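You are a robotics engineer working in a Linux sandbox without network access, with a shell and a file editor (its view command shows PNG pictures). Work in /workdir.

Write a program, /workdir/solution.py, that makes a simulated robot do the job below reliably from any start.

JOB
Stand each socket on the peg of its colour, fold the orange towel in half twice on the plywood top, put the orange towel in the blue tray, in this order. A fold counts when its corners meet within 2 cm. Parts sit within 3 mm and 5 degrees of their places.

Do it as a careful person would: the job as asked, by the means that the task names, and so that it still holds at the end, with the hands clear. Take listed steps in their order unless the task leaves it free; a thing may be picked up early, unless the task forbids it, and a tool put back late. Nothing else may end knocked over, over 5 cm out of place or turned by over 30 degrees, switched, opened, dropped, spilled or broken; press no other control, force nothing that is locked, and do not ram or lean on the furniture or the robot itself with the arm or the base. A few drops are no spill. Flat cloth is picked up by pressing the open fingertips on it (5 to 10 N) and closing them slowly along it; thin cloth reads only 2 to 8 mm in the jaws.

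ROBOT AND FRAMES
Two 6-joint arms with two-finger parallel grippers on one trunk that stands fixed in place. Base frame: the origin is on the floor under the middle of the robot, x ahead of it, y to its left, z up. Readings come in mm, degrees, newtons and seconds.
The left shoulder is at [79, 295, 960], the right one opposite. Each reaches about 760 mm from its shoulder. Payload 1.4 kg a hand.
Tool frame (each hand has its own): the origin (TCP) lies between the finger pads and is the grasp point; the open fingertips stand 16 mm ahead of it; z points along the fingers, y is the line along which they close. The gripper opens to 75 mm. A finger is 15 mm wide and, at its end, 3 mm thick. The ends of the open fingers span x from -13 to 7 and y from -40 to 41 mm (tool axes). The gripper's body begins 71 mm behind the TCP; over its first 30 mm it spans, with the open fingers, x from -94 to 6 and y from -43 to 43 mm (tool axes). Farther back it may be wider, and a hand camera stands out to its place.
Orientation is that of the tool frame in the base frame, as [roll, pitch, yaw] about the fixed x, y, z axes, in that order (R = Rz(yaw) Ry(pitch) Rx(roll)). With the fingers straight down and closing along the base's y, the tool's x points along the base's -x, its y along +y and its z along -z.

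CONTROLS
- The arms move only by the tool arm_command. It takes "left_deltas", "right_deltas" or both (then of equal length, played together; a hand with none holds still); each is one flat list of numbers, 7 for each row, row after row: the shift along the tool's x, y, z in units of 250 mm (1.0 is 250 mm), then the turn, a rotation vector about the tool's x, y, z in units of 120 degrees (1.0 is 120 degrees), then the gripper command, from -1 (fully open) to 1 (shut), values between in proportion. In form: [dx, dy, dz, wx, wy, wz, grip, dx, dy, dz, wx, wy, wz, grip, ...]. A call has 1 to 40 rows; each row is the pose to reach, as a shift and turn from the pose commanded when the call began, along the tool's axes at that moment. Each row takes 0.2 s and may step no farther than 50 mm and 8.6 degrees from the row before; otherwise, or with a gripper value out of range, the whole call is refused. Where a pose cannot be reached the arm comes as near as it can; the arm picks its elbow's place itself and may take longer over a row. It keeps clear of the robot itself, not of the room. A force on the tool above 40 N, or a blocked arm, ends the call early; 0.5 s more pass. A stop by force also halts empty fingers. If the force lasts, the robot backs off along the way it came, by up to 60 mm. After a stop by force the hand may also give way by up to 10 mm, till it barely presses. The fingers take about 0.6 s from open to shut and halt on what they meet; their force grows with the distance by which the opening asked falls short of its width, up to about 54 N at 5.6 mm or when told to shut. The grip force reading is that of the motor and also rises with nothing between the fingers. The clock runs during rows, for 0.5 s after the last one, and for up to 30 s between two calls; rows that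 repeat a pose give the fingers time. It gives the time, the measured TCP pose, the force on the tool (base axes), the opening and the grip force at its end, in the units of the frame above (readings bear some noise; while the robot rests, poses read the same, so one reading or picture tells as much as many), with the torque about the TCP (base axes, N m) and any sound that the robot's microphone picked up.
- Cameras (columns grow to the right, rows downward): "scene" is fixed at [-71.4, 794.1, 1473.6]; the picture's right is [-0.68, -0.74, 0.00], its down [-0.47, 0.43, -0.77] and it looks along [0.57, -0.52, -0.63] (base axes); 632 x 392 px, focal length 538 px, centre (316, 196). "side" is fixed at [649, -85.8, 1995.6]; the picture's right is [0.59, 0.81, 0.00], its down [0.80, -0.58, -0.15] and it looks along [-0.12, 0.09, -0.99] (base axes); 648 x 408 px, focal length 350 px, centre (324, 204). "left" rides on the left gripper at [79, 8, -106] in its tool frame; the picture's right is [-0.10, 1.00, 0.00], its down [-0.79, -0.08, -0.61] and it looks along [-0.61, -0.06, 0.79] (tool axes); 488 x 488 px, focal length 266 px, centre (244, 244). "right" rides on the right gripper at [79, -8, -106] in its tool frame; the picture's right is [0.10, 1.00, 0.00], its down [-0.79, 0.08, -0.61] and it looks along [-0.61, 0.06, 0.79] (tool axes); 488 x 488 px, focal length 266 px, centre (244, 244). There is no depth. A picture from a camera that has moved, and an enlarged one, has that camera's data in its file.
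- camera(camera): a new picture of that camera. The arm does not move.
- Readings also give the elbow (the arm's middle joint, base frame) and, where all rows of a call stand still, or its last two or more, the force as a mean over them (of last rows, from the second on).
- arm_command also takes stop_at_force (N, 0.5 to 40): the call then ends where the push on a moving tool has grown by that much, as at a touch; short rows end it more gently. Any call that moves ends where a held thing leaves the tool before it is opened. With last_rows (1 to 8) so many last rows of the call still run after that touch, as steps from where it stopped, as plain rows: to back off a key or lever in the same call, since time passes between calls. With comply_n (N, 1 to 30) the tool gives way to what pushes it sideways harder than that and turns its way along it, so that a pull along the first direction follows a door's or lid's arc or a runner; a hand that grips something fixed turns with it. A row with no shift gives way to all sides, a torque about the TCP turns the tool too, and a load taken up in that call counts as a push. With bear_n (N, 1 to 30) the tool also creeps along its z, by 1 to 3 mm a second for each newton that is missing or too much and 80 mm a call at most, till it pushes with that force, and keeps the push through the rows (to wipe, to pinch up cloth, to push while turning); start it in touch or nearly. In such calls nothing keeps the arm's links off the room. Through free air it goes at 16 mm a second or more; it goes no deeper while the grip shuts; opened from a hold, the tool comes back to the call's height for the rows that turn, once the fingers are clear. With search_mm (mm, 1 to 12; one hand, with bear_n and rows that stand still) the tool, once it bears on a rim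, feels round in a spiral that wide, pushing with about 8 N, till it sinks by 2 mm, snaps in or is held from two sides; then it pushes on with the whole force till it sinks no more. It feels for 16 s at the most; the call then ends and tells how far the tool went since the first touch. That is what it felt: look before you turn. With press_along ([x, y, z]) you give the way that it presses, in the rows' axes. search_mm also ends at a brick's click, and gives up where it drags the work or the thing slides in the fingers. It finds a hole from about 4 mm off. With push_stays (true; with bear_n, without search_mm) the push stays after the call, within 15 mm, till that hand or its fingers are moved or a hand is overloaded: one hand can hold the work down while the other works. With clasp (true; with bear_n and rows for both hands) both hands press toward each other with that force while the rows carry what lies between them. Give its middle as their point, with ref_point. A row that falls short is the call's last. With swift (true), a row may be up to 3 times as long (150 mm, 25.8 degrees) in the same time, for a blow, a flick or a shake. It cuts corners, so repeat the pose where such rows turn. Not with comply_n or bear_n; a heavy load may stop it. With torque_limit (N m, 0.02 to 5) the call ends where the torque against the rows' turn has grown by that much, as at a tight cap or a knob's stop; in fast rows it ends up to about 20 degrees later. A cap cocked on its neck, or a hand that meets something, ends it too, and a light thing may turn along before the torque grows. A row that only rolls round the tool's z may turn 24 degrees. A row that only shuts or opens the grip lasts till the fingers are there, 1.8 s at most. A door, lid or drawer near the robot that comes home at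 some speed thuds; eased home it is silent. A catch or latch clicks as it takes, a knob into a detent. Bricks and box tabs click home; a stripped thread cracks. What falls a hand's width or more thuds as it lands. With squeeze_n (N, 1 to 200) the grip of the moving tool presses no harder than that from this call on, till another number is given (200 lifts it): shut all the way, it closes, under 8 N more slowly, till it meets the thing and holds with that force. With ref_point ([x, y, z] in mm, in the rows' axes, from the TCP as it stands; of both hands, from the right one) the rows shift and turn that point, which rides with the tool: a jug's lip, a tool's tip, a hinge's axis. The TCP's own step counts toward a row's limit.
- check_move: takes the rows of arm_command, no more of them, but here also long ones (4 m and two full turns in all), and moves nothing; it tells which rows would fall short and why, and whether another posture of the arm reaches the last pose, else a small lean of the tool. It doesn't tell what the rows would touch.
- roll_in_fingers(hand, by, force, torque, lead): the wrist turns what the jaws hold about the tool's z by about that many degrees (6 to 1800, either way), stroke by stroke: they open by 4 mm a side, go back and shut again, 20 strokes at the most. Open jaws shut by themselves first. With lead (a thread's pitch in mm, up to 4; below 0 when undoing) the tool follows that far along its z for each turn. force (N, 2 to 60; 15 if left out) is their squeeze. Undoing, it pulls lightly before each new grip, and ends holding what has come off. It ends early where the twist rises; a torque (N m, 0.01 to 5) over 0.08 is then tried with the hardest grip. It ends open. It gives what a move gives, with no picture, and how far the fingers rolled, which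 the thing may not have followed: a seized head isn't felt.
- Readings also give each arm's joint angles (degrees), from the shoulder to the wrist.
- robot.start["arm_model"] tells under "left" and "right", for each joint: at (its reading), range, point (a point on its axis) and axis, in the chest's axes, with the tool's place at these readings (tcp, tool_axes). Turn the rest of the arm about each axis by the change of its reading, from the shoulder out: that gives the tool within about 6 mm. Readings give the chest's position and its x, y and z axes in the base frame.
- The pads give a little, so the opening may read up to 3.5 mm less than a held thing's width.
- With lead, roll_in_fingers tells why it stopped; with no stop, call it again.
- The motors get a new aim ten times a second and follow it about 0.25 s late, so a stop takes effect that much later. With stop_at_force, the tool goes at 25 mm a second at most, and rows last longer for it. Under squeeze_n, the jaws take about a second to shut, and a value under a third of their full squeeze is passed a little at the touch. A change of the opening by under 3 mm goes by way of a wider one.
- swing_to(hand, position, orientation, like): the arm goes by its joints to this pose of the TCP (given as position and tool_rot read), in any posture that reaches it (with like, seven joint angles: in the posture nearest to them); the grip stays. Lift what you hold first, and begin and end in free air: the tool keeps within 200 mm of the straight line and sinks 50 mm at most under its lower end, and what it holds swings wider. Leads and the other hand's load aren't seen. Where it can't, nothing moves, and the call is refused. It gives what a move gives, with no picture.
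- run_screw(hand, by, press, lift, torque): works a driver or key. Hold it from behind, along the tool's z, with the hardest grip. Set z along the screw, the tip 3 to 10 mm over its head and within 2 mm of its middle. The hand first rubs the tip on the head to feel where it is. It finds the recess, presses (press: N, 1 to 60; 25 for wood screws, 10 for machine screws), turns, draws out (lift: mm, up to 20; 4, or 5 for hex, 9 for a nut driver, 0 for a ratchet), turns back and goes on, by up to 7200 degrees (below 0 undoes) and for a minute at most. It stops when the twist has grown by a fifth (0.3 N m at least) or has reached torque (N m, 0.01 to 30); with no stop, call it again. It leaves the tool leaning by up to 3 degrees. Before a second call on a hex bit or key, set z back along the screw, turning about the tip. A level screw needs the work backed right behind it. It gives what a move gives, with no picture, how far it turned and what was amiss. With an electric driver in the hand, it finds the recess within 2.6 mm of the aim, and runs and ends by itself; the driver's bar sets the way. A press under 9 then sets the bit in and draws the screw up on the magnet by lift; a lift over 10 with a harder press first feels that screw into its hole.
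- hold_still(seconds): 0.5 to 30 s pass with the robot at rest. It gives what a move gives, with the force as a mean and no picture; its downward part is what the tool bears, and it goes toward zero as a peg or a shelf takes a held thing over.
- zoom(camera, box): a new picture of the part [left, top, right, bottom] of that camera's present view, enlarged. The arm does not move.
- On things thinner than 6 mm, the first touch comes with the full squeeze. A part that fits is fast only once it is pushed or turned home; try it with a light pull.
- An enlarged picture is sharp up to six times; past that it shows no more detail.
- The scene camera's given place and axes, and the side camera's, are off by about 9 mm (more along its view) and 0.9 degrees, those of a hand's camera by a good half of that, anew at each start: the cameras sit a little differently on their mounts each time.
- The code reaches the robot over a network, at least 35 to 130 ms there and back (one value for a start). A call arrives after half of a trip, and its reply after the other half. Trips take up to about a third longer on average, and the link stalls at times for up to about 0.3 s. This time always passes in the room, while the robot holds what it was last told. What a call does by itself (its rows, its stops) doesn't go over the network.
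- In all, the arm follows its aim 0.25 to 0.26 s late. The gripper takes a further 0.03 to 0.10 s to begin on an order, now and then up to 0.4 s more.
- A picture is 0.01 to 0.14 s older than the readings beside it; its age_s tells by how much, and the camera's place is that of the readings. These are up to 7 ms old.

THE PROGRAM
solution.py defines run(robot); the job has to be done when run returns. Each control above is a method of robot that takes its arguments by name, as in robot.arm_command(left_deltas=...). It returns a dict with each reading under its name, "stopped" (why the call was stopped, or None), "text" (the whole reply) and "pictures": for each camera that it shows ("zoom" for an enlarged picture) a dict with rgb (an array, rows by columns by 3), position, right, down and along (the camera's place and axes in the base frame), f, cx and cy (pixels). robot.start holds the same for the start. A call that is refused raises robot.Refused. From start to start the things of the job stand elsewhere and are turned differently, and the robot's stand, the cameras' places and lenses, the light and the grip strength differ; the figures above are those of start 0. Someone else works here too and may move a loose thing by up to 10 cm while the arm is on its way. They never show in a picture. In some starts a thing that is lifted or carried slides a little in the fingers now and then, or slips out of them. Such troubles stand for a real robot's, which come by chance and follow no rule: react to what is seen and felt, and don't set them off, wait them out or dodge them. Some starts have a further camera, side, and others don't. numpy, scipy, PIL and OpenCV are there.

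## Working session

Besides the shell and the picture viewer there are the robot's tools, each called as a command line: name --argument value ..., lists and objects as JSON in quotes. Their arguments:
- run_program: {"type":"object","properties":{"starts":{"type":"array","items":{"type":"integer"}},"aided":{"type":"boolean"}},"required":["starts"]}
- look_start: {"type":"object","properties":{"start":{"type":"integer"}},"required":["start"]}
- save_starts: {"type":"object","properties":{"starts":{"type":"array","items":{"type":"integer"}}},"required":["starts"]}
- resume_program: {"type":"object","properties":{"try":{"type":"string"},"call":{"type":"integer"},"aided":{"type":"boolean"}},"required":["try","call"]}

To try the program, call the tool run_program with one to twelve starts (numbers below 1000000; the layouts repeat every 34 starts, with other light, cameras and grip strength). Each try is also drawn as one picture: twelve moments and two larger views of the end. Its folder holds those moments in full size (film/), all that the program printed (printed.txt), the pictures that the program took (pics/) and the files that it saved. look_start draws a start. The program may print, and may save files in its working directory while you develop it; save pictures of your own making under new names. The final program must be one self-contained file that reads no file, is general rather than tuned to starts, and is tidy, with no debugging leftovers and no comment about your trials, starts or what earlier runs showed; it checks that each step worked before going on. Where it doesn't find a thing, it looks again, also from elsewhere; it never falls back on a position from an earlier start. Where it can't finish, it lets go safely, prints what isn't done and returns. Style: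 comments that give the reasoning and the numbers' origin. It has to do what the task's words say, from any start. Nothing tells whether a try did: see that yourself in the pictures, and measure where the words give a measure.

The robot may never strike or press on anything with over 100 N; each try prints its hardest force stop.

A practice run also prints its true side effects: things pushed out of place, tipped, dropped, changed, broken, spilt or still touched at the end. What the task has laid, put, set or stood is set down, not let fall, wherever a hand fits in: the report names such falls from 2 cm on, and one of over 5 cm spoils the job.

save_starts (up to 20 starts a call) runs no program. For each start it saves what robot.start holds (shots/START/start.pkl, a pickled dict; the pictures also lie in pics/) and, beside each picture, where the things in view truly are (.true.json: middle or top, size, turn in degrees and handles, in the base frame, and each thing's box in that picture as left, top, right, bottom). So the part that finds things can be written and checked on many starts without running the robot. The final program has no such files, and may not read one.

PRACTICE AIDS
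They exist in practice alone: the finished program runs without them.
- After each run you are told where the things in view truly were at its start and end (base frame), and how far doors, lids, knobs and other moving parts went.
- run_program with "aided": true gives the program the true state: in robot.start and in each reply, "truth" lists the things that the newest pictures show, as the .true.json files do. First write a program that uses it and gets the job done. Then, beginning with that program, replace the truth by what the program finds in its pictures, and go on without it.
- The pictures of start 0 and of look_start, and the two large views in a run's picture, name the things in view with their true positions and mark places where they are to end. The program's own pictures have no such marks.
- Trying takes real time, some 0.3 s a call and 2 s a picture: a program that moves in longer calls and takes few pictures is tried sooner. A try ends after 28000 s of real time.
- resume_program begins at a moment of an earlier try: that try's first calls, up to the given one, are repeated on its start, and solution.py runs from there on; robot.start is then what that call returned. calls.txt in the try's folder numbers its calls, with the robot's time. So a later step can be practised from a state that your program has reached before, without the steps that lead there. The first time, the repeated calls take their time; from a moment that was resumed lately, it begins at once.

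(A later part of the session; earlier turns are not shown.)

View /workdir/view/m1.png

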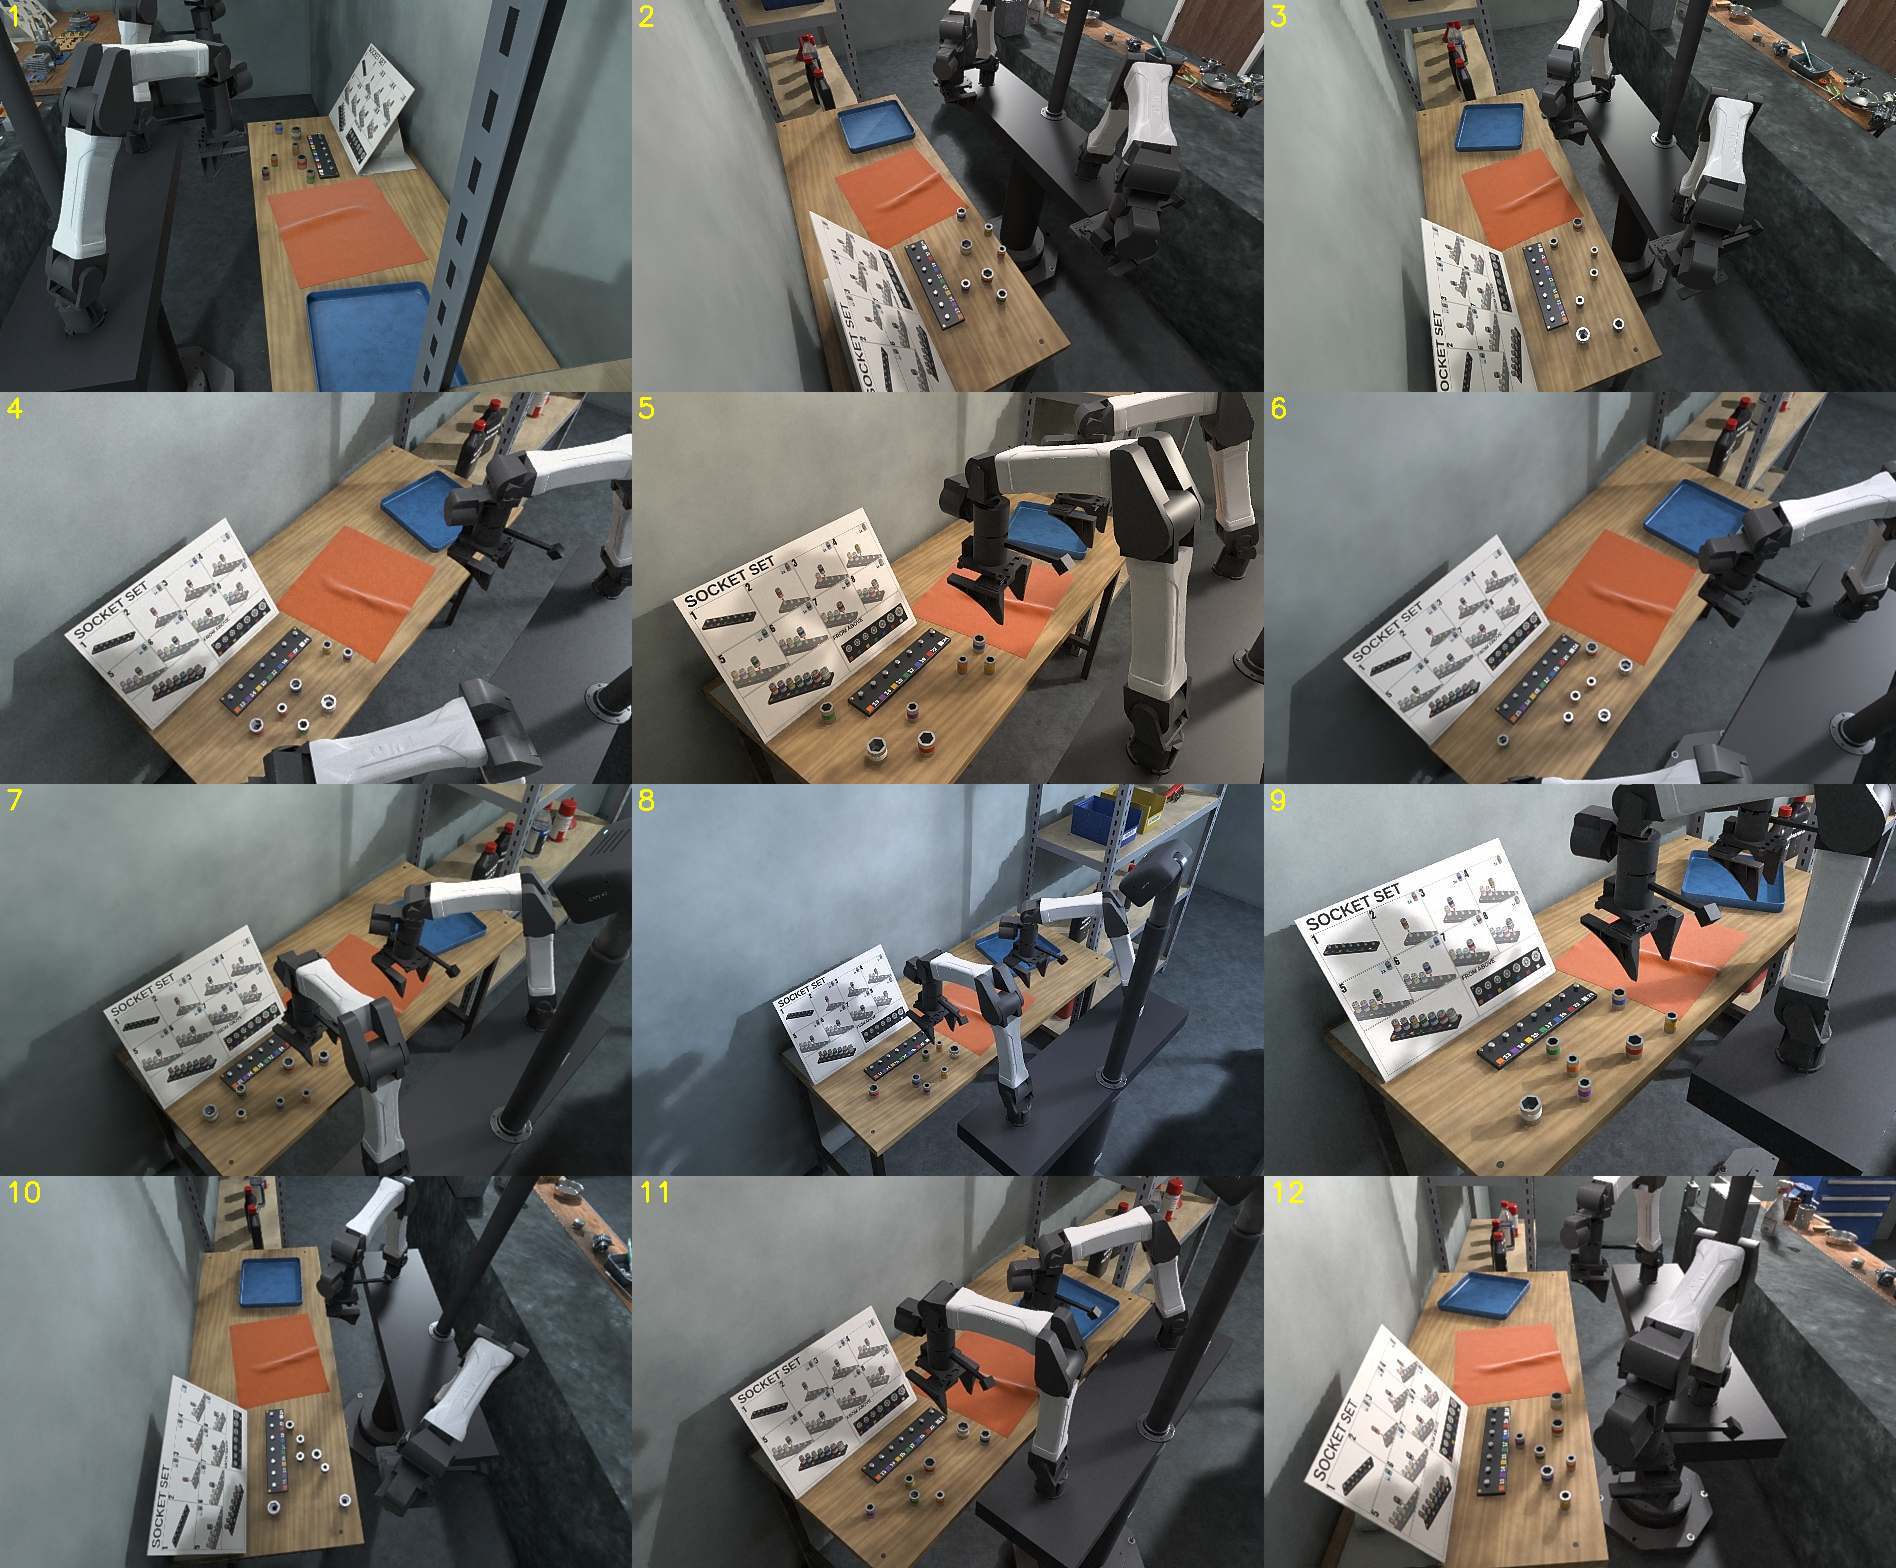

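View /workdir/view/m2.png

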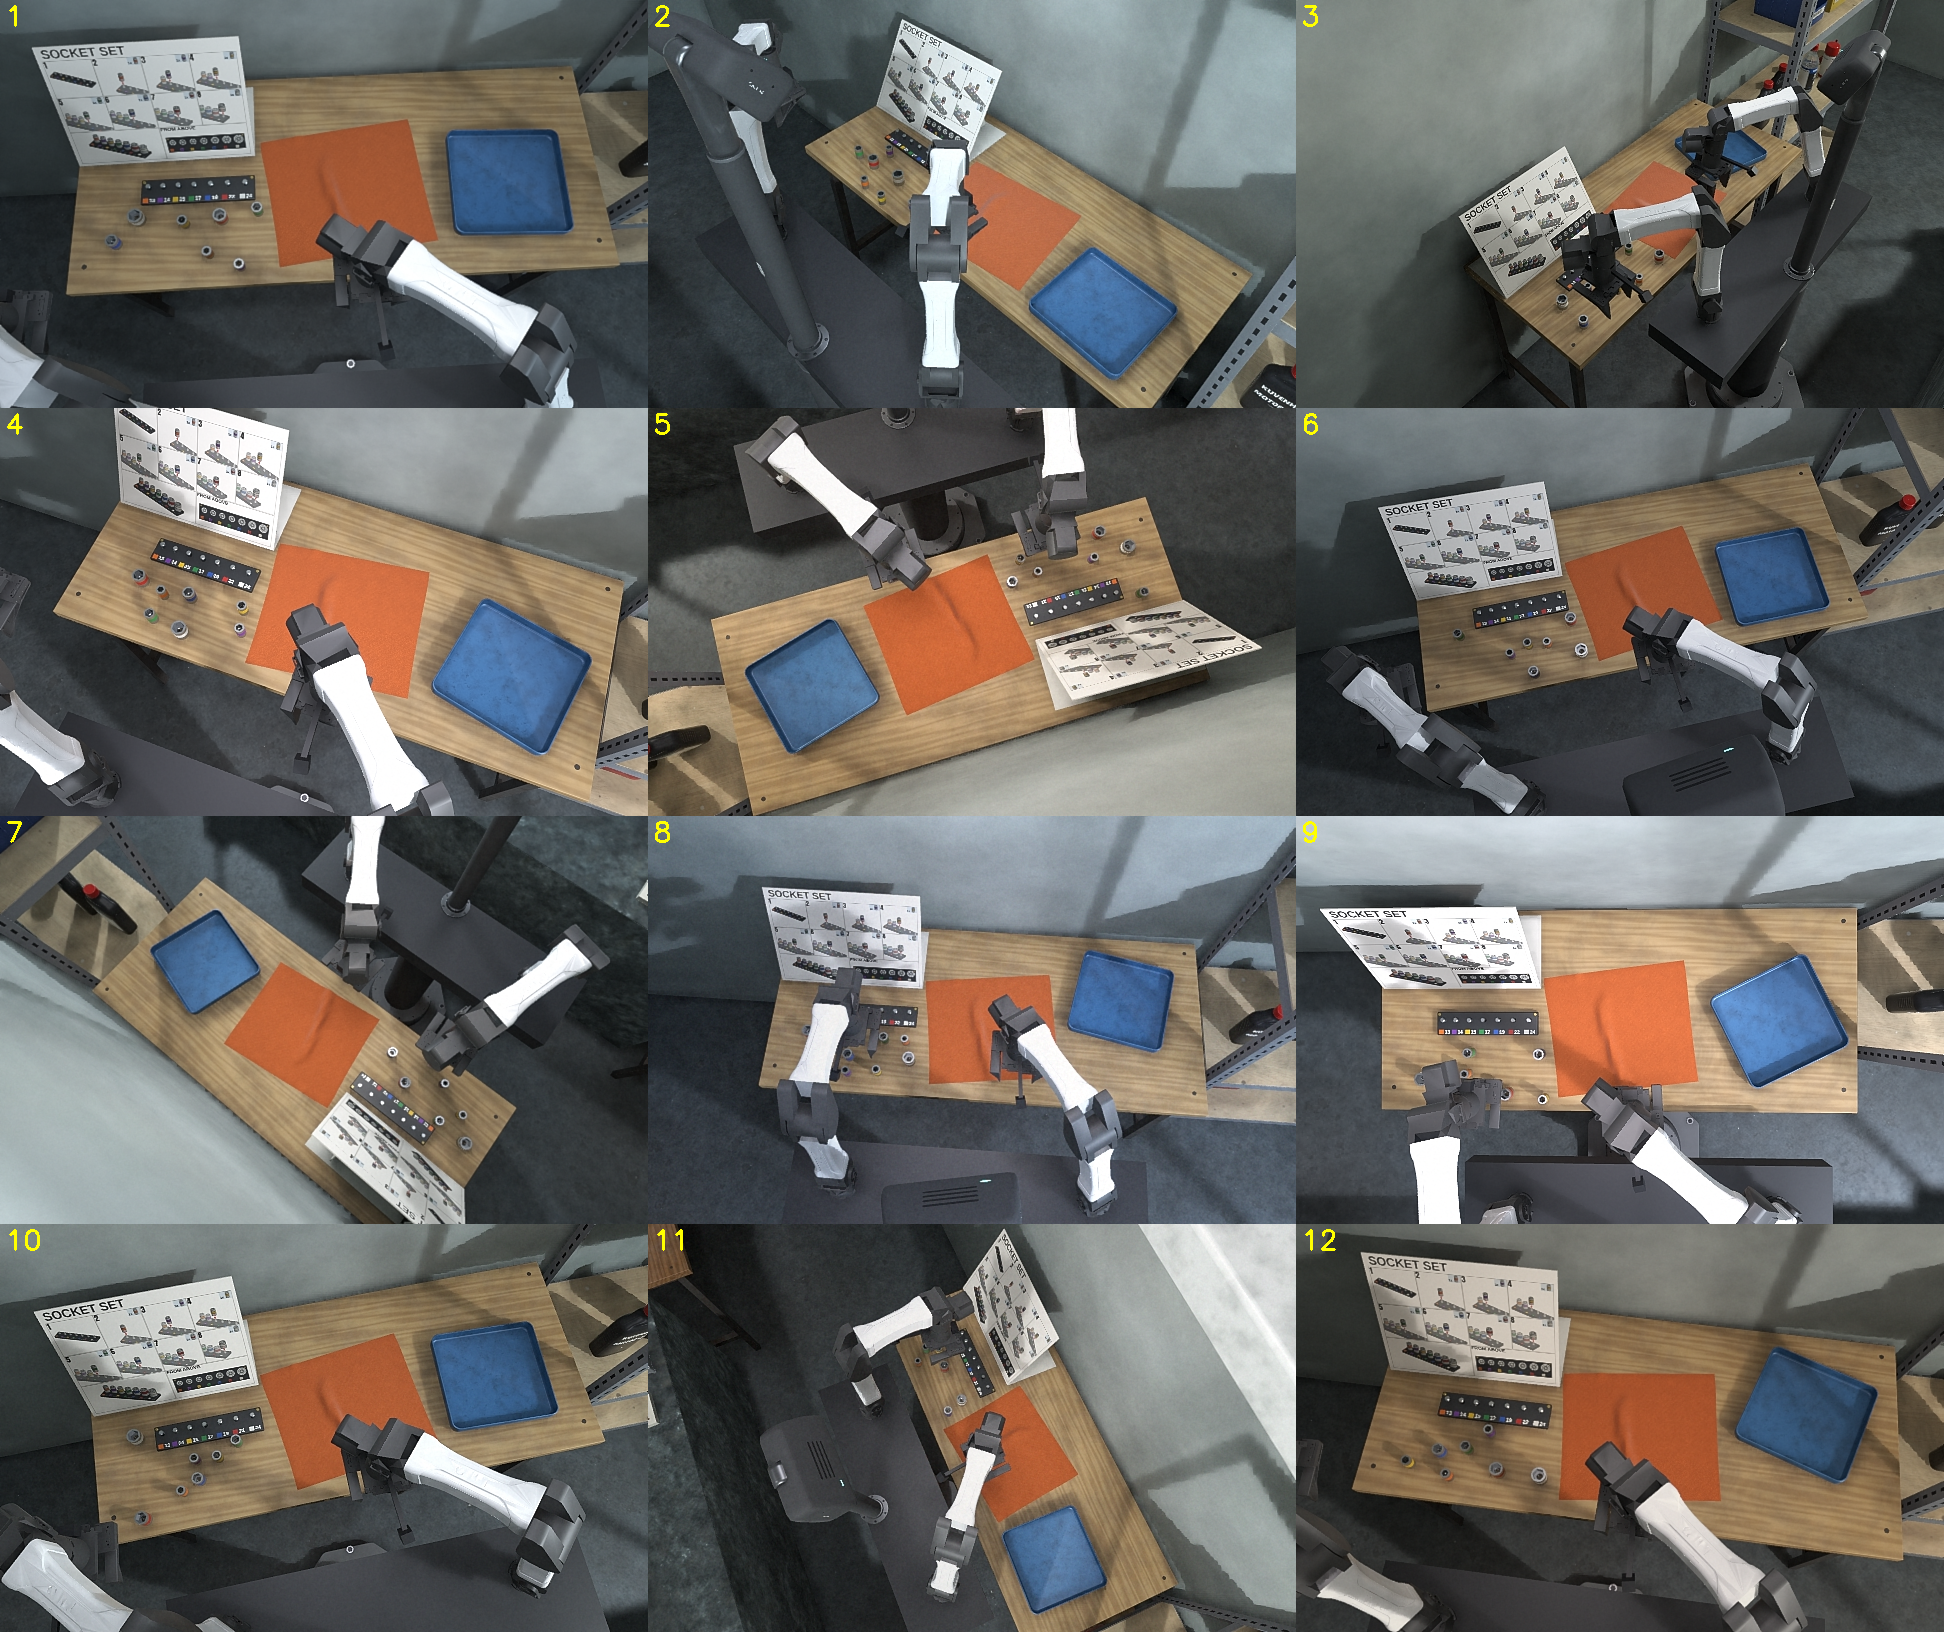

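```bash
cd /workdir; cat > dev/base.py <<'E'
import numpy as np, pickle, cv2
from scipy.spatial.transform import Rotation as Rot

def rpy(a): return Rot.from_euler('xyz', a, degrees=True).as_matrix()
DOWN = np.diag([-1., 1., -1.])
def Rz(a): return Rot.from_euler('z', a, degrees=True).as_matrix()
def Ry(a): return Rot.from_euler('y', a, degrees=True).as_matrix()
def Rx(a): return Rot.from_euler('x', a, degrees=True).as_matrix()

class Bot:
    def __init__(s, robot):
        s.r = robot; s.last = robot.start
        s.cmd = {h: (np.array(robot.start[h+'_position'], float), rpy(robot.start[h+'_tool_rot'])) for h in ('left', 'right')}
        s.grip = {'left': -1., 'right': -1.}
        s.log = []
    def pose(s, h): return np.array(s.last[h+'_position']), rpy(s.last[h+'_tool_rot'])
    def rec(s, tag, r):
        s.log.append((tag, r, {h: (c[0].copy(), c[1].copy()) for h, c in s.cmd.items()}))
    def move(s, h, p, R=None, grip=None, step=40, hold=1, tag='', **kw):
        p0, R0 = s.cmd[h]
        R = R0 if R is None else R
        if grip is not None: s.grip[h] = grip
        d = R0.T @ (np.array(p, float) - p0); w = Rot.from_matrix(R0.T @ R).as_rotvec(degrees=True)
        n = int(max(1, np.ceil(np.linalg.norm(d)/step), np.ceil(np.linalg.norm(w)/7)))
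        rows = []
        for i in list(range(1, n+1)) + [n]*hold:
            rows += list(d*i/n/250) + list(w*i/n/120) + [s.grip[h]]
        r = s.r.arm_command(**{h+'_deltas': [float(x) for x in rows]}, **kw)
        s.cmd[h] = (np.array(p, float), R); s.last = r
        s.rec('move '+tag, r)
        pm, Rm = s.pose(h)
        print('move', tag, h, np.round(p, 1), 'err', np.round(pm-p, 1), np.round(Rot.from_matrix(Rm@R.T).as_rotvec(degrees=True), 1), 'F', r[h+'_ft_force'], 'w', r[h+'_gripper_width'], 'st', r['stopped'], 't', r['t'], list(r.get('pictures', {})))
        return r
    def save(s): pickle.dump(s.log, open('log.pkl', 'wb'))
E
cat > dev/e1.py <<'E'
def proj(c, p):
    d = np.array(p) - c['position']
    return np.array([c['cx'] + c['f']*(d@c['right'])/(d@c['along']), c['cy'] + c['f']*(d@c['down'])/(d@c['along'])])
def run(robot):
    b = Bot(robot)
    print(robot.start.get('truth'))
    print([a for a in dir(robot) if not a.startswith('_')])
    for box in ([220,185,350,275],[250,220,410,335],[60,50,320,290]):
        r = robot.zoom(camera='scene', box=box); b.rec('zoom', r)
    print(r['text'], list(r), {k: (v if k != 'rgb' else v.shape) for k, v in r['pictures']['zoom'].items()})
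    r = b.move('left', [400, 330, 900], DOWN)
    print(r['text'], list(r))
    r = robot.camera(camera='left'); b.rec('cam', r); print(r['text'], list(r))
    r = b.move('left', [530, 330, 860], DOWN)
    r = robot.camera(camera='left'); b.rec('cam', r)
    r = b.move('left', [550, 330, 810], DOWN)
    r = robot.camera(camera='left'); b.rec('cam', r)
    r = robot.zoom(camera='left', box=[150,80,350,280]); b.rec('zoom', r)
    r = b.move('left', [550, 330, 810], DOWN, grip=1, hold=4)
    r = robot.camera(camera='left'); b.rec('cam', r)
    r = b.move('left', [436, 380, 820], DOWN, grip=-1, hold=4)
    r = robot.camera(camera='left'); b.rec('cam', r)
    r = robot.zoom(camera='left', box=[150,80,350,280]); b.rec('zoom', r)
    print(robot.check_move(left_deltas=[0,0,0,0,0,0.75,-1, -1.5,0,0,0,0,0.75,-1]))
    b.save()
E
cat dev/base.py dev/e1.py > solution.py
```

```text
(no output)
```

run_program --starts '[0]' --aided true

```text
start 0: the program ran to its end; ended at 9 s after 16 calls; force stops 0; side effects: none; picture: runs/003_start0/film.png
truly, at the start (base frame, mm): orange banded socket middle [354.0, 391.0, 754.0], turned 40.0 degrees; purple banded socket middle [463.0, 305.0, 754.0], turned -70.0 degrees; yellow banded socket middle [406.0, 165.0, 754.0], turned 175.0 degrees; green banded socket middle [435.0, 350.0, 754.0], turned -17.0 degrees; blue banded socket middle [372.0, 215.0, 754.0], turned 150.0 degrees; red banded socket middle [399.0, 481.0, 754.0], turned -172.0 degrees; white banded socket middle [436.0, 412.0, 754.0], turned -25.0 degrees; orange towel middle [530.0, -35.0, 736.0], its own corners [[350.0, 129.0, 736.0], [395.0, -238.0, 736.0], [710.0, -200.0, 736.0], [664.0, 167.0, 736.0]], 99% lying open; plywood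 top top [580.0, -20.0, 735.0], turned -90.0 degrees; blue tray top [621.0, -439.0, 739.0], turned -87.0 degrees; socket set leaflet middle [705.0, 391.0, 868.0], turned -89.0 degrees
truly, at the end (base frame, mm): orange banded socket middle [354.0, 391.0, 754.0], turned 40.0 degrees; purple banded socket middle [463.0, 305.0, 754.0], turned -70.0 degrees; yellow banded socket middle [406.0, 165.0, 754.0], turned 175.0 degrees; green banded socket middle [435.0, 350.0, 754.0], turned -17.0 degrees; blue banded socket middle [372.0, 215.0, 754.0], turned 150.0 degrees; red banded socket middle [399.0, 481.0, 754.0], turned -172.0 degrees; white banded socket middle [436.0, 412.0, 754.0], turned -25.0 degrees; orange towel middle [530.0, -35.0, 736.0], its own corners [[350.0, 129.0, 736.0], [395.0, -238.0, 736.0], [710.0, -200.0, 736.0], [664.0, 167.0, 736.0]], 99% lying open; plywood top top [580.0, -20.0, 735.0], turned -90.0 degrees; blue tray top [621.0, -439.0, 739.0], turned -87.0 degrees; socket set leaflet middle [705.0, 391.0, 868.0], turned -89.0 degrees
 860] err [2.3 2.4 3.4] [-0.1 -1.1 -0.1] F [-3.9, -0.9, -0.3] w 74.9 st None t 3.4 []
move  left [550 330 810] err [-5.5  2.4 22.1] [-0.1 -1.5 -0.1] F [-1.3, 0.9, 0.7] w 74.9 st None t 4.4 []
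move  left [550 330 810] err [-5.3  1.4 21.4] [-0.1 -1.4 -0.2] F [-1.2, 0.6, 0.7] w 0.0 st None t 6.6 []
move  left [436 380 820] err [-10.   -2.1  10.7] [-0.2  1.   0. ] F [3.9, 1.7, -0.5] w 74.6 st None t 8.9 []
{'stopped': None, 'text': 'left hand would fall short: row 2 (row 2: joint 4 at its end (1 is at the shoulder); short by 219.0 mm and 0.0 degrees; no clear posture reaches the last pose from here)', 'left hand would fall short': 'row 2 (row 2: joint 4 at its end (1 is at the shoulder); short by 219.0 mm and 0.0 degrees; no clear posture reaches the last pose from here)', 'truth': [{'name': 'orange banded socket', 'centre': [354.0, 391.0, 754.0], 'size': [22.0, 21.0, 38.0], 'yaw': 40.0, 'tilt': 0, 'foot_top_z': [735.0, 773.0]}, {'name': 'purple banded socket', 'centre': [463.0, 305.0, 754.0], 'size': [22.0, 21.0, 38.0], 'yaw': -70.0, 'tilt': 0, 'foot_top_z': [735.0, 773.0]}, {'name': 'yellow banded socket', 'centre': [406.0, 165.0, 754.0], 'size': [23.0, 22.0, 38.0], 'yaw': 175.0, 'tilt': 0, 'foot_top_z': [735.0, 773.0]}, {'name': 'green banded socket', 'centre': [435.0, 350.0, 754.0], 'size': [24.0, 23.0, 38.0], 'yaw': -17.0, 'tilt': 0, 'foot_top_z': [735.0, 773.0]}, {'name': 'blue banded socket', 'centre': [372.0, 215.0, 754.0], 'size': [27.0, 26.0, 38.0], 'yaw': 150.0, 'tilt': 0, 'foot_top_z': [735.0, 773.0]}, {'name': 'red banded socket', 'centre': [399.0, 481.0, 754.0], 'size': [31.0, 29.0, 38.0], 'yaw': -172.0, 'tilt': 0, 'foot_top_z': [735.0, 773.0]}, {'name': 'white banded socket', 'centre': [436.0, 412.0, 754.0], 'size': [33.0, 32.0, 38.0], 'yaw': -25.0, 'tilt': 0, 'foot_top_z': [735.0, 773.0]}, {'name': 'orange towel', 'centre': [530.0, -35.0, 736.0], 'corners': [[710.0, -200.0, 736.0], [664.0, 167.0, 736.0], [350.0, 129.0, 736.0], [395.0, -238.0, 736.0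]], 'top_z': 749.0, 'own_corners': [[350.0, 129.0, 736.0], [395.0, -238.0, 736.0], [710.0, -200.0, 736.0], [664.0, 167.0, 736.0]], 'lies_open': 0.99}, {'name': 'plywood top', 'top': [580.0, -20.0, 735.0], 'size': [1240.0, 520.0], 'yaw': -90.0}, {'name': 'blue tray', 'top': [621.0, -439.0, 739.0], 'size': [256.0, 246.0], 'yaw': -87.0}, {'name': 'socket set leaflet', 'centre': [705.0, 391.0, 868.0], 'size': [420.0, 193.0, 265.0], 'yaw': -89.0, 'tilt': 0, 'foot_top_z': [735.0, 1000.0]}], 'pictures': {}}
```

```bash
cd /workdir; ls -R runs/003_start0; cut -c1-900 runs/003_start0/printed.txt | head -70; cat runs/003_start0/calls.txt | cut -c1-200
```

```text
runs/003_start0:
calls.txt
film
film.png
log.pkl
pics
printed.txt
solution.py

runs/003_start0/film:
00_0s.png
01_0s.png
02_0s.png
03_7s.png
04_7s.png
05_7s.png
06_7s.png
07_7s.png
08_7s.png
09_9s.png
10_9s.png
11_9s.png

runs/003_start0/pics:
000_left.json
000_left.png
000_right.json
000_right.png
000_scene.json
000_scene.png
000_side.json
000_side.png
001_zoom.json
001_zoom.png
002_zoom.json
002_zoom.png
003_zoom.json
003_zoom.png
005_left.json
005_left.png
007_left.json
007_left.png
009_left.json
009_left.png
010_zoom.json
010_zoom.png
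013_left.json
013_left.png
015_left.json
015_left.png
016_zoom.json
016_zoom.png
[{'name': 'orange banded socket', 'centre': [354.0, 391.0, 754.0], 'size': [22.0, 21.0, 38.0], 'yaw': 40.0, 'tilt': 0, 'foot_top_z': [735.0, 773.0]}, {'name': 'purple banded socket', 'centre': [463.0, 305.0, 754.0], 'size': [22.0, 21.0, 38.0], 'yaw': -70.0, 'tilt': 0, 'foot_top_z': [735.0, 773.0]}, {'name': 'yellow banded socket', 'centre': [406.0, 165.0, 754.0], 'size': [23.0, 22.0, 38.0], 'yaw': 175.0, 'tilt': 0, 'foot_top_z': [735.0, 773.0]}, {'name': 'green banded socket', 'centre': [435.0, 350.0, 754.0], 'size': [24.0, 23.0, 38.0], 'yaw': -17.0, 'tilt': 0, 'foot_top_z': [735.0, 773.0]}, {'name': 'blue banded socket', 'centre': [372.0, 215.0, 754.0], 'size': [27.0, 26.0, 38.0], 'yaw': 150.0, 'tilt': 0, 'foot_top_z': [735.0, 773.0]}, {'name': 'red banded socket', 'centre': [399.0, 481.0, 754.0], 'size': [31.0, 29.0, 38.0], 'yaw': -172.0, 'tilt': 0, 'foot_top_z': [735.0, 773.0]}, {'nam
['Refused', 'start']
1.63 times; it has an f, cx and cy of its own ['stopped', 'text', '1.63 times; it has an f, cx and cy of its own', 'truth', 'pictures'] {'position': array([ -71.4,  794.1, 1473.6]), 'right': array([-0.6769, -0.7361,  0.    ]), 'down': array([-0.466 ,  0.4286, -0.774 ]), 'along': array([ 0.5697, -0.5239, -0.6332]), 'f': 879.6, 'cx': 516.1, 'cy': 238.5, 'age_s': 0.076, 'rgb': (392, 632, 3)}
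move  left [400 330 900] err [-4.5 -2.3  2.9] [-0.2  0.3  0.3] F [-2.2, -0.9, 0.0] w 74.9 st None t 1.8 []
t: 1.8
left_position: [395.5, 327.7, 902.9]
left_tool_rot: [-179.8, -0.3, -179.7]
left_ft_force: [-2.2, -0.9, 0.0]
left_torque: [-0.01, 0.07, 0.05]
left_gripper_width: 74.9
left_grip_force: 0.1
left_joint angles: [-4.3, 26.0, 0.0, 90.3, 64.0, 89.8, -4.0]
left_elbow: [194.9, 310.1, 1197.0]
right_position: [274.7, -25.7, 959.2]
right_tool_rot: [179.9, 1.1, -179.8]
right_ft_force: [0.7, -0.4, 0.2]
right_torque: [0.01, -0.01, 0.0]
right_gripper_width: 74.9
right_grip_force: 0.1
right_joint angles: [47.0, 22.5, 0.0, 82.0, 74.6, 90.7, 46.8]
right_elbow: [143.1, -211.3, 1204.0]
left joints allow a turn about the tool's z of: [110.0, -120.0]
chest position: [0.1, -0.0, 960.0]
chest axes: [[1.0, 0.0, 0.0], [0.0, 1.0, 0.0], [0.0, 0.0, 1.0]] ['stopped', 'text', 't', 'left_position', 'left_tool_rot', 'left_ft_force', 'left_torque', 'left_gripper_width', 'left_grip_force', 'left_joint angles', 'left_elbow', 'right_position', 'right_tool_rot', 'right_ft_force', 'right_torque', 'right_gripper_width', 'right_grip_force', 'right_joint angles', 'right_elbow', "left joints allow a turn about the tool's z of", 'chest position', 'chest axes', 'truth', 'pictures']
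taken ['stopped', 'text', 'taken', 'truth', 'pictures']
move  left [530 330 860] err [2.3 2.4 3.4] [-0.1 -1.1 -0.1] F [-3.9, -0.9, -0.3] w 74.9 st None t 3.4 []
move  left [550 330 810] err [-5.5  2.4 22.1] [-0.1 -1.5 -0.1] F [-1.3, 0.9, 0.7] w 74.9 st None t 4.4 []
move  left [550 330 810] err [-5.3  1.4 21.4] [-0.1 -1.4 -0.2] F [-1.2, 0.6, 0.7] w 0.0 st None t 6.6 []
move  left [436 380 820] err [-10.   -2.1  10.7] [-0.2  1.   0. ] F [3.9, 1.7, -0.5] w 74.6 st None t 8.9 []
{'stopped': None, 'text': 'left hand would fall short: row 2 (row 2: joint 4 at its end (1 is at the shoulder); short by 219.0 mm and 0.0 degrees; no clear posture reaches the last pose from here)', 'left hand would fall short': 'row 2 (row 2: joint 4 at its end (1 is at the shoulder); short by 219.0 mm and 0.0 degrees; no clear posture reaches the last pose from here)', 'truth': [{'name': 'orange banded socket', 'centre': [354.0, 391.0, 754.0], 'size': [22.0, 21.0, 38.0], 'yaw': 40.0, 'tilt': 0, 'foot_top_z': [735.0, 773.0]}, {'name': 'purple banded socket', 'centre': [463.0, 305.0, 754.0], 'size': [22.0, 21.0, 38.0], 'yaw': -70.0, 'tilt': 0, 'foot_top_z': [735.0, 773.0]}, {'name': 'yellow banded socket', 'centre': [406.0, 165.0, 754.0], 'size': [23.0, 22.0, 38.0], 'yaw': 175.0, 'tilt': 0, 'foot_top_z': [735.0, 773.0]}, {'name': 'green banded socket', 'centre': [435.0, 350.0, 754.0], 's
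1 0.1 s zoom
2 0.1 s zoom
3 0.2 s zoom
4 1.8 s arm_command
5 1.8 s camera
6 3.4 s arm_command
7 3.4 s camera
8 4.4 s arm_command
9 4.4 s camera
10 4.5 s zoom
11 6.6 s arm_command
12 6.7 s camera
13 8.9 s arm_command
14 8.9 s camera
15 9.0 s zoom
16 9.1 s check_move
```

View /workdir/runs/003_start0/film.png

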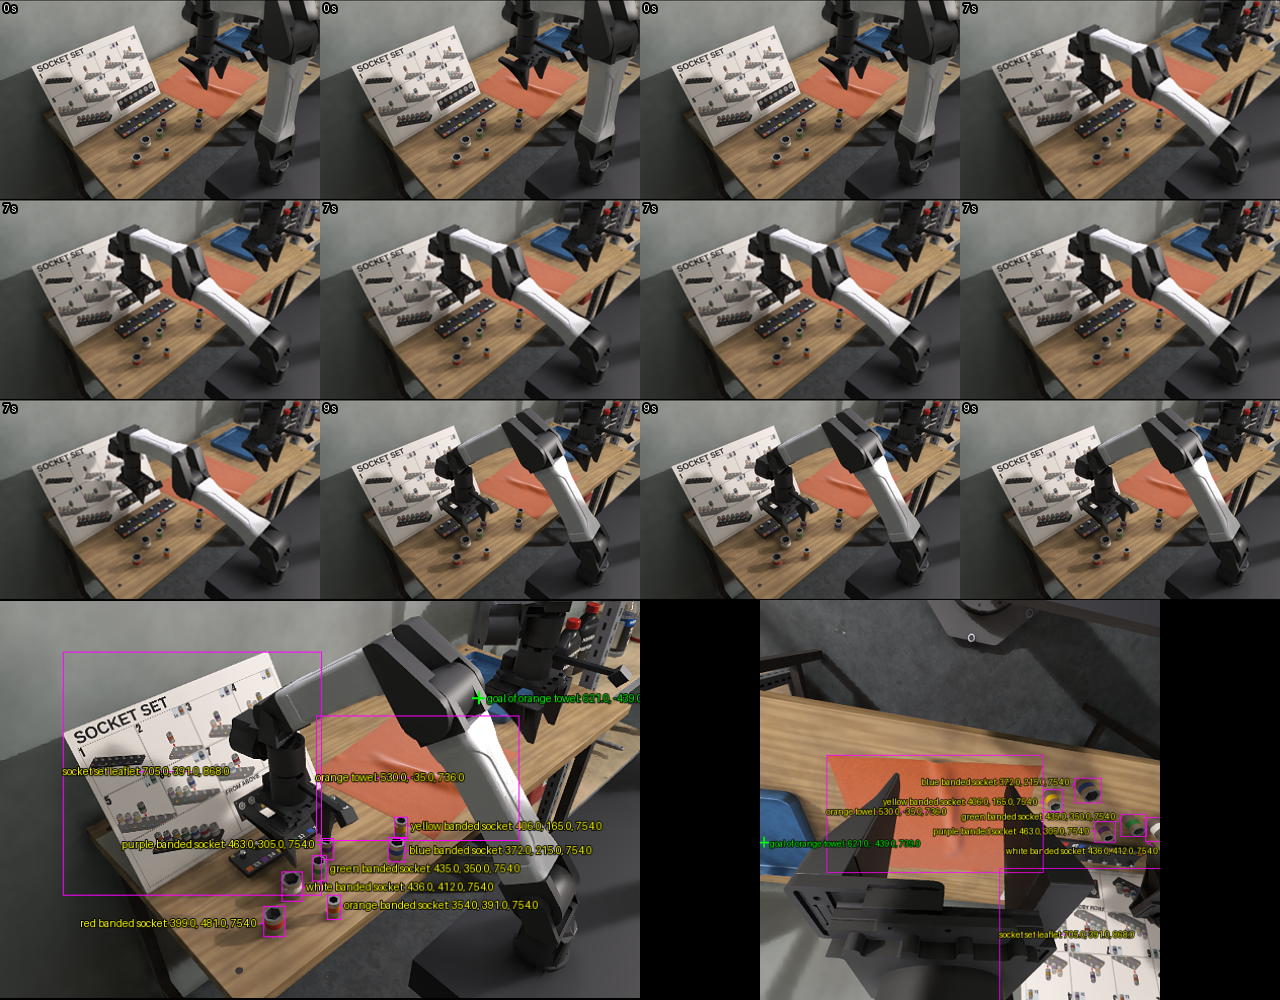

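```bash
cd /workdir; cat > dev/tile.py <<'E'
import sys,cv2,numpy as np,os
out=sys.argv[1]; cols=int(sys.argv[2]); sc=float(sys.argv[3]); fs=sys.argv[4:]
ims=[cv2.imread(f) for f in fs]
ims=[cv2.resize(i,None,fx=sc,fy=sc,interpolation=cv2.INTER_AREA if sc<1 else cv2.INTER_CUBIC) for i in ims]
H=max(i.shape[0] for i in ims); W=max(i.shape[1] for i in ims)
o=[]
for f,i in zip(fs,ims):
    c=np.zeros((H,W,3),np.uint8); c[:i.shape[0],:i.shape[1]]=i
    cv2.putText(c,os.path.basename(f)[:-4],(3,14),0,0.5,(0,255,255),1); o.append(c)
while len(o)%cols: o.append(o[0]*0)
cv2.imwrite(out,np.vstack([np.hstack(o[i:i+cols]) for i in range(0,len(o),cols)]))
E
P=runs/003_start0/pics; python3 dev/tile.py view/a.png 2 1 $P/001_zoom.png $P/002_zoom.png $P/003_zoom.png;  python3 dev/tile.py view/b.png 3 1 $P/005_left.png $P/007_left.png $P/010_zoom.png $P/013_left.png $P/015_left.png $P/016_zoom.png
```

```text
(no output)
```

View /workdir/view/a.png

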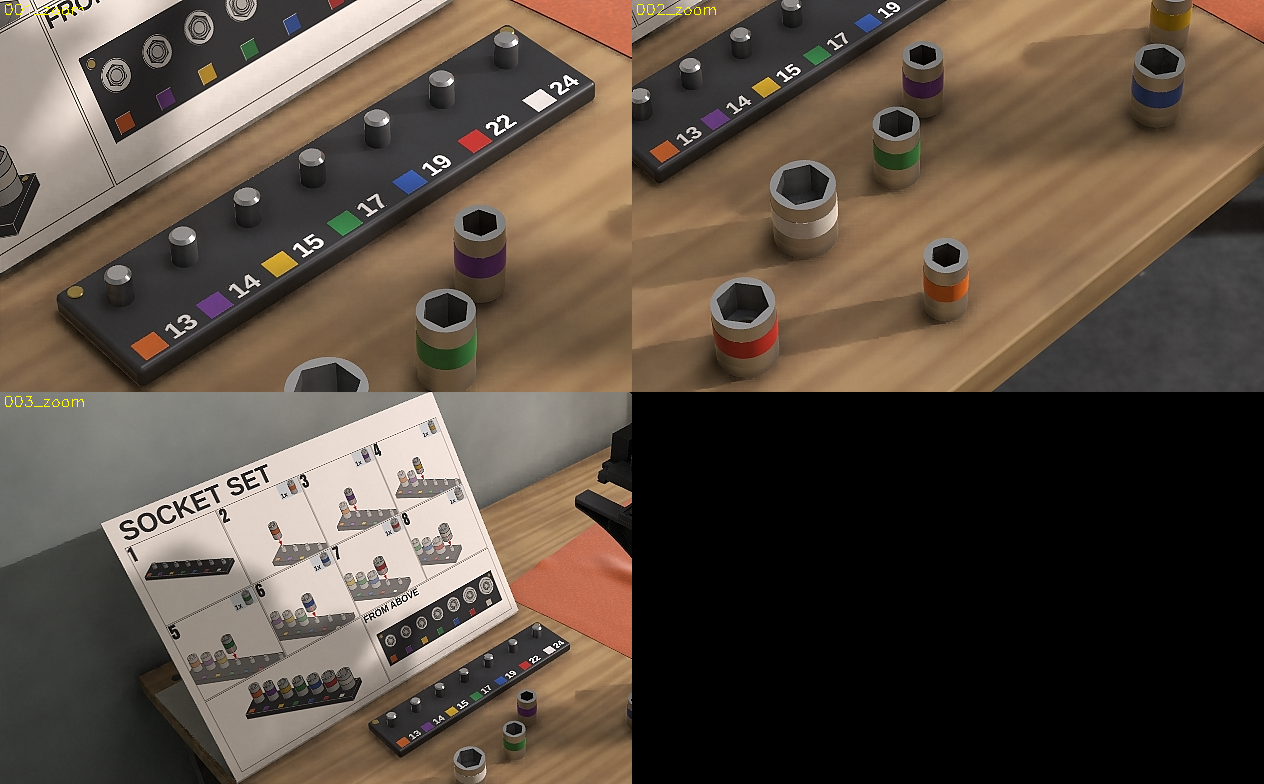

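View /workdir/view/b.png

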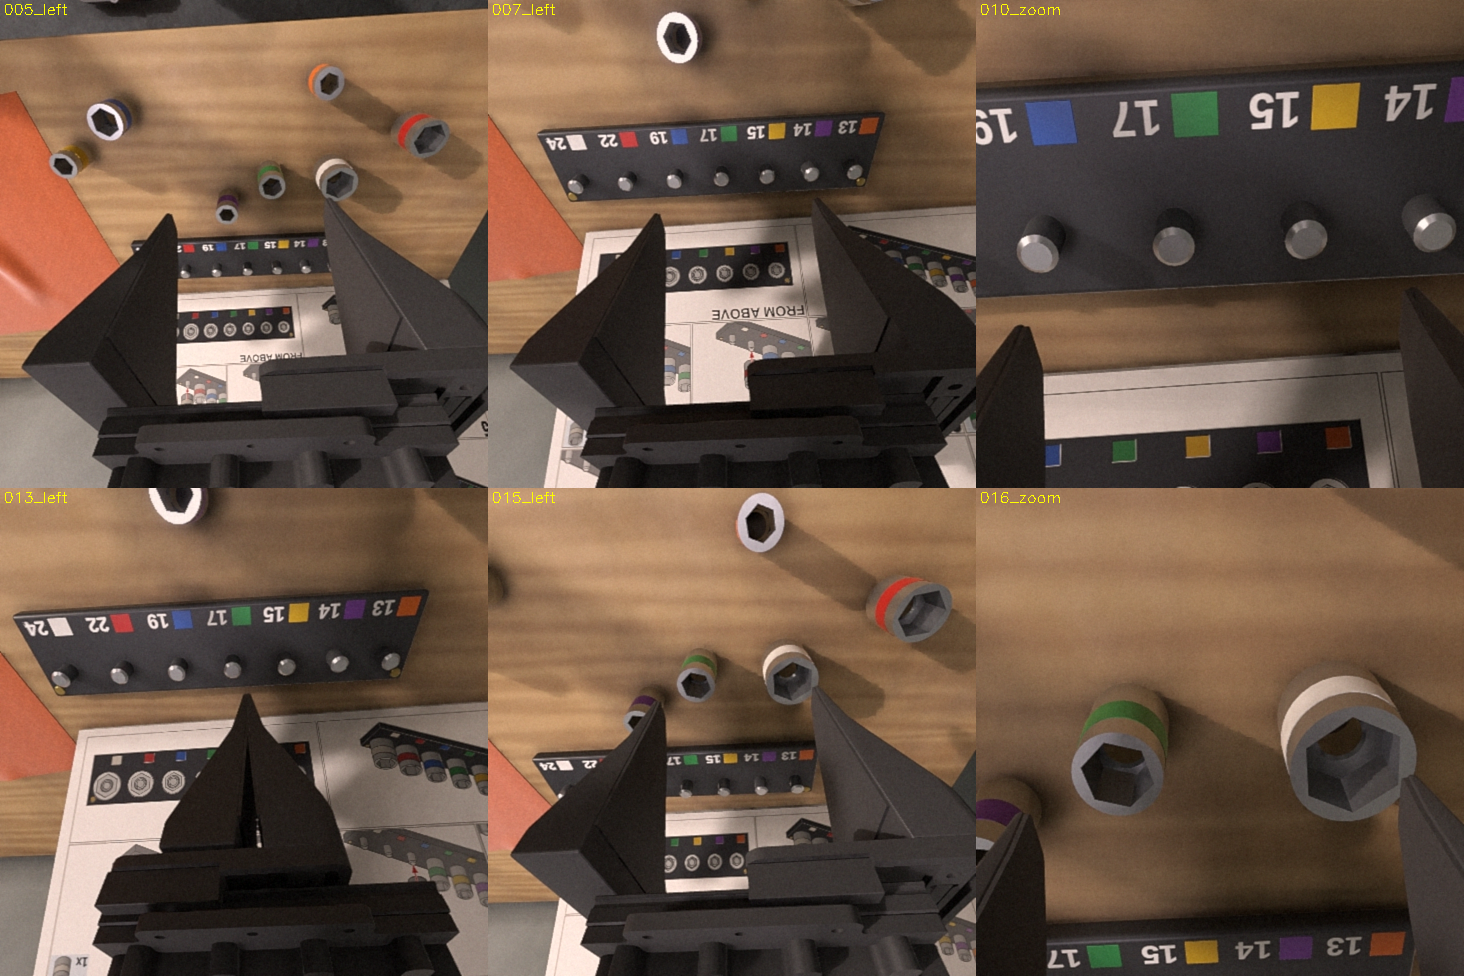

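```bash
cd /workdir; cat >> dev/base.py <<'E'

class Kin:
    def __init__(s, start, h):
        m = start['arm_model'][h]; k = [0, 1, 3, 4, 5, 6]
        s.at = np.array(m['at'])[k]; s.rng = np.array(m['range'])[k]
        s.c = np.array(start['chest position'])
        s.pt = np.array(m['point'])[k] + s.c; s.ax = np.array(m['axis'])[k]; s.ax /= np.linalg.norm(s.ax, axis=1)[:, None]
        s.tcp = np.array(m['tcp']) + s.c
        s.R = Rot.from_matrix(np.array(m['tool_axes']).T).as_matrix()
    def fk(s, q, jac=False):
        R = np.eye(3); t = np.zeros(3); P = []; A = []
        Rs = Rot.from_rotvec(s.ax*np.radians(np.asarray(q)-s.at)[:, None]).as_matrix()
        for i in range(6):
            P.append(R@s.pt[i]+t); A.append(R@s.ax[i])
            t = t + R@(s.pt[i]-Rs[i]@s.pt[i]); R = R@Rs[i]
        p = R@s.tcp+t
        if jac:
            A = np.array(A); return p, R@s.R, np.vstack([np.cross(A, p-np.array(P)).T*np.pi/180, A.T]), np.array(P)
        return p, R@s.R
    def ik(s, p, R, q=None):
        q = np.array(s.at if q is None else q, float)
        for _ in range(60):
            pp, RR, J, _ = s.fk(q, True)
            e = np.r_[p-pp, Rot.from_matrix(R@RR.T).as_rotvec(degrees=True)]
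            if np.abs(e).max() < 0.01: break
            W = np.array([1, 1, 1, 5, 5, 5.])[:, None]; Jw = J*W
            d = np.linalg.solve(Jw.T@Jw+0.05*np.eye(6), Jw.T@(e*W[:, 0]))
            q = np.clip(q+d*min(1, 20/np.abs(d).max()), s.rng[:, 0], s.rng[:, 1])
        return q, np.abs(e).max()
def jq(r, h): return np.array(r[h+'_joint angles'])[[0, 1, 3, 4, 5, 6]]
def tool(yaw=0, tilt=0, roll=0): return Rz(yaw) @ Ry(-tilt) @ DOWN @ Rz(roll)
E
cat > dev/k1.py <<'E'
from base import *
np.set_printoptions(precision=1,suppress=True,linewidth=200)
s=pickle.load(open('../shots/0/start.pkl','rb'))
K=Kin(s,'left')
for tag,r,c in pickle.load(open('../runs/003_start0/log.pkl','rb')):
    if 'left_position' in r:
        p,R=K.fk(jq(r,'left')); print(jq(r,'left'),p-r['left_position'],Rot.from_matrix(R@rpy(r['left_tool_rot']).T).as_rotvec(degrees=True))
for z in (750,770,820,900,1000):
  o=[]
  for t in (-30,-15,0,10,20,30,40,50):
    ok=[x for x in range(100,850,10) if K.ik(np.array([x,300,z]),tool(0,t))[1]<0.1]
    o.append((t,min(ok),max(ok)) if ok else None)
  print(z,o)
print(K.fk(K.ik(np.array([560,300,770]),tool(0,25))[0],True))
E
cd dev; python3 k1.py
```

```text
[-4.3 26.  90.3 64.  89.8 -4. ] [ 0.3  0.1 -0.5] [-0. -0. -0.]
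[-3.6 67.9 25.5 85.5 89.8 -3.7] [ 0.2 -0.4  0.1] [-0. -0. -0.]
[-3.5 76.4 15.5 86.6 89.8 -3.7] [ 0.5 -0.5  0.4] [-0.  -0.  -0.1]
[-3.4 76.6 15.3 86.6 89.8 -3.7] [ 0.5 -0.3  0.2] [-0.  -0.1 -0.1]
[-10.8  39.4  86.3  55.4  89.9 -10.8] [-0.3 -0.  -0.4] [-0.1  0.1 -0. ]
750 [(-30, 100, 410), (-15, 100, 490), (0, 120, 550), (10, 160, 590), (20, 200, 630), (30, 250, 670), (40, 290, 710), (50, 320, 750)]
770 [(-30, 100, 410), (-15, 100, 480), (0, 110, 550), (10, 150, 590), (20, 190, 630), (30, 240, 670), (40, 290, 710), (50, 330, 750)]
820 [(-30, 100, 390), (-15, 100, 470), (0, 100, 540), (10, 100, 580), (20, 100, 620), (30, 140, 670), (40, 250, 710), (50, 310, 750)]
900 [(-30, 100, 320), (-15, 100, 420), (0, 100, 510), (10, 100, 560), (20, 100, 600), (30, 100, 640), (40, 150, 690), (50, 200, 730)]
1000 [None, None, (0, 160, 410), (10, 140, 490), (20, 120, 550), (30, 110, 600), (40, 100, 650), (50, 100, 690)]
(array([560., 300., 770.]), array([[-0.9, -0. ,  0.4],
       [-0. ,  1. ,  0. ],
       [-0.4,  0. , -0.9]]), array([[-0. , -3.3, -6.3, -4.1,  0. , -0. ],
       [-8.7, -0. , -0. , -0. ,  2.9, -0.8],
       [-0. , -8.4, -4.9, -1.1, -0. , -0. ],
       [ 0. , -0. , -0. , -0. ,  0.9, -0.4],
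       [ 0. ,  1. ,  1. ,  1. ,  0. , -0. ],
       [-1. ,  0. ,  0. ,  0. ,  0.4,  0.9]]), array([[  60.1,  300. ,  919.1],
       [  80.1,  299.9,  960. ],
       [ 279.9,  300. , 1132.6],
       [ 498.3,  299.9, 1006.4],
       [ 565.3,  300. ,  956. ],
       [ 544.5,  299.9,  907.3]]))
```

```bash
cd /workdir; cat > dev/e2.py <<'E'
def run(robot):
    b = Bot(robot); K = Kin(robot.start, 'left')
    def pic(z=False):
        r = robot.camera(camera='left'); b.rec('cam', r)
        if z:
            r = robot.zoom(camera='left', box=[110,0,380,270]); b.rec('zoom', r)
    for p, a in [([470,330,900],(0,10,0)),([500,330,860],(0,25,0)),([530,260,850],(20,20,0)),([530,420,850],(-25,20,0)),([520,340,880],(0,5,40)),([520,340,880],(0,5,-40)),([440,340,960],(0,15,0)),([420,200,900],(30,20,0)),([420,480,900],(-30,20,0)),([420,330,870],(0,35,0)),([530,330,830],(0,25,0))]:
        b.move('left', p, tool(*a)); pic(True)
    R = tool(0,25,0); p = np.array([530,330,830.])
    for ax in range(3):
        for d in [1]*8+[-1]*16+[1]*8:
            p = p + np.eye(3)[ax]*d*1.5
            b.move('left', p, R, hold=0, tag='step%d'%ax)
            if round((p-[530,330,830])[ax]/1.5) % 4 == 0: pic()
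    b.save()
E
cat dev/base.py dev/e2.py > solution.py
```

```text
(no output)
```

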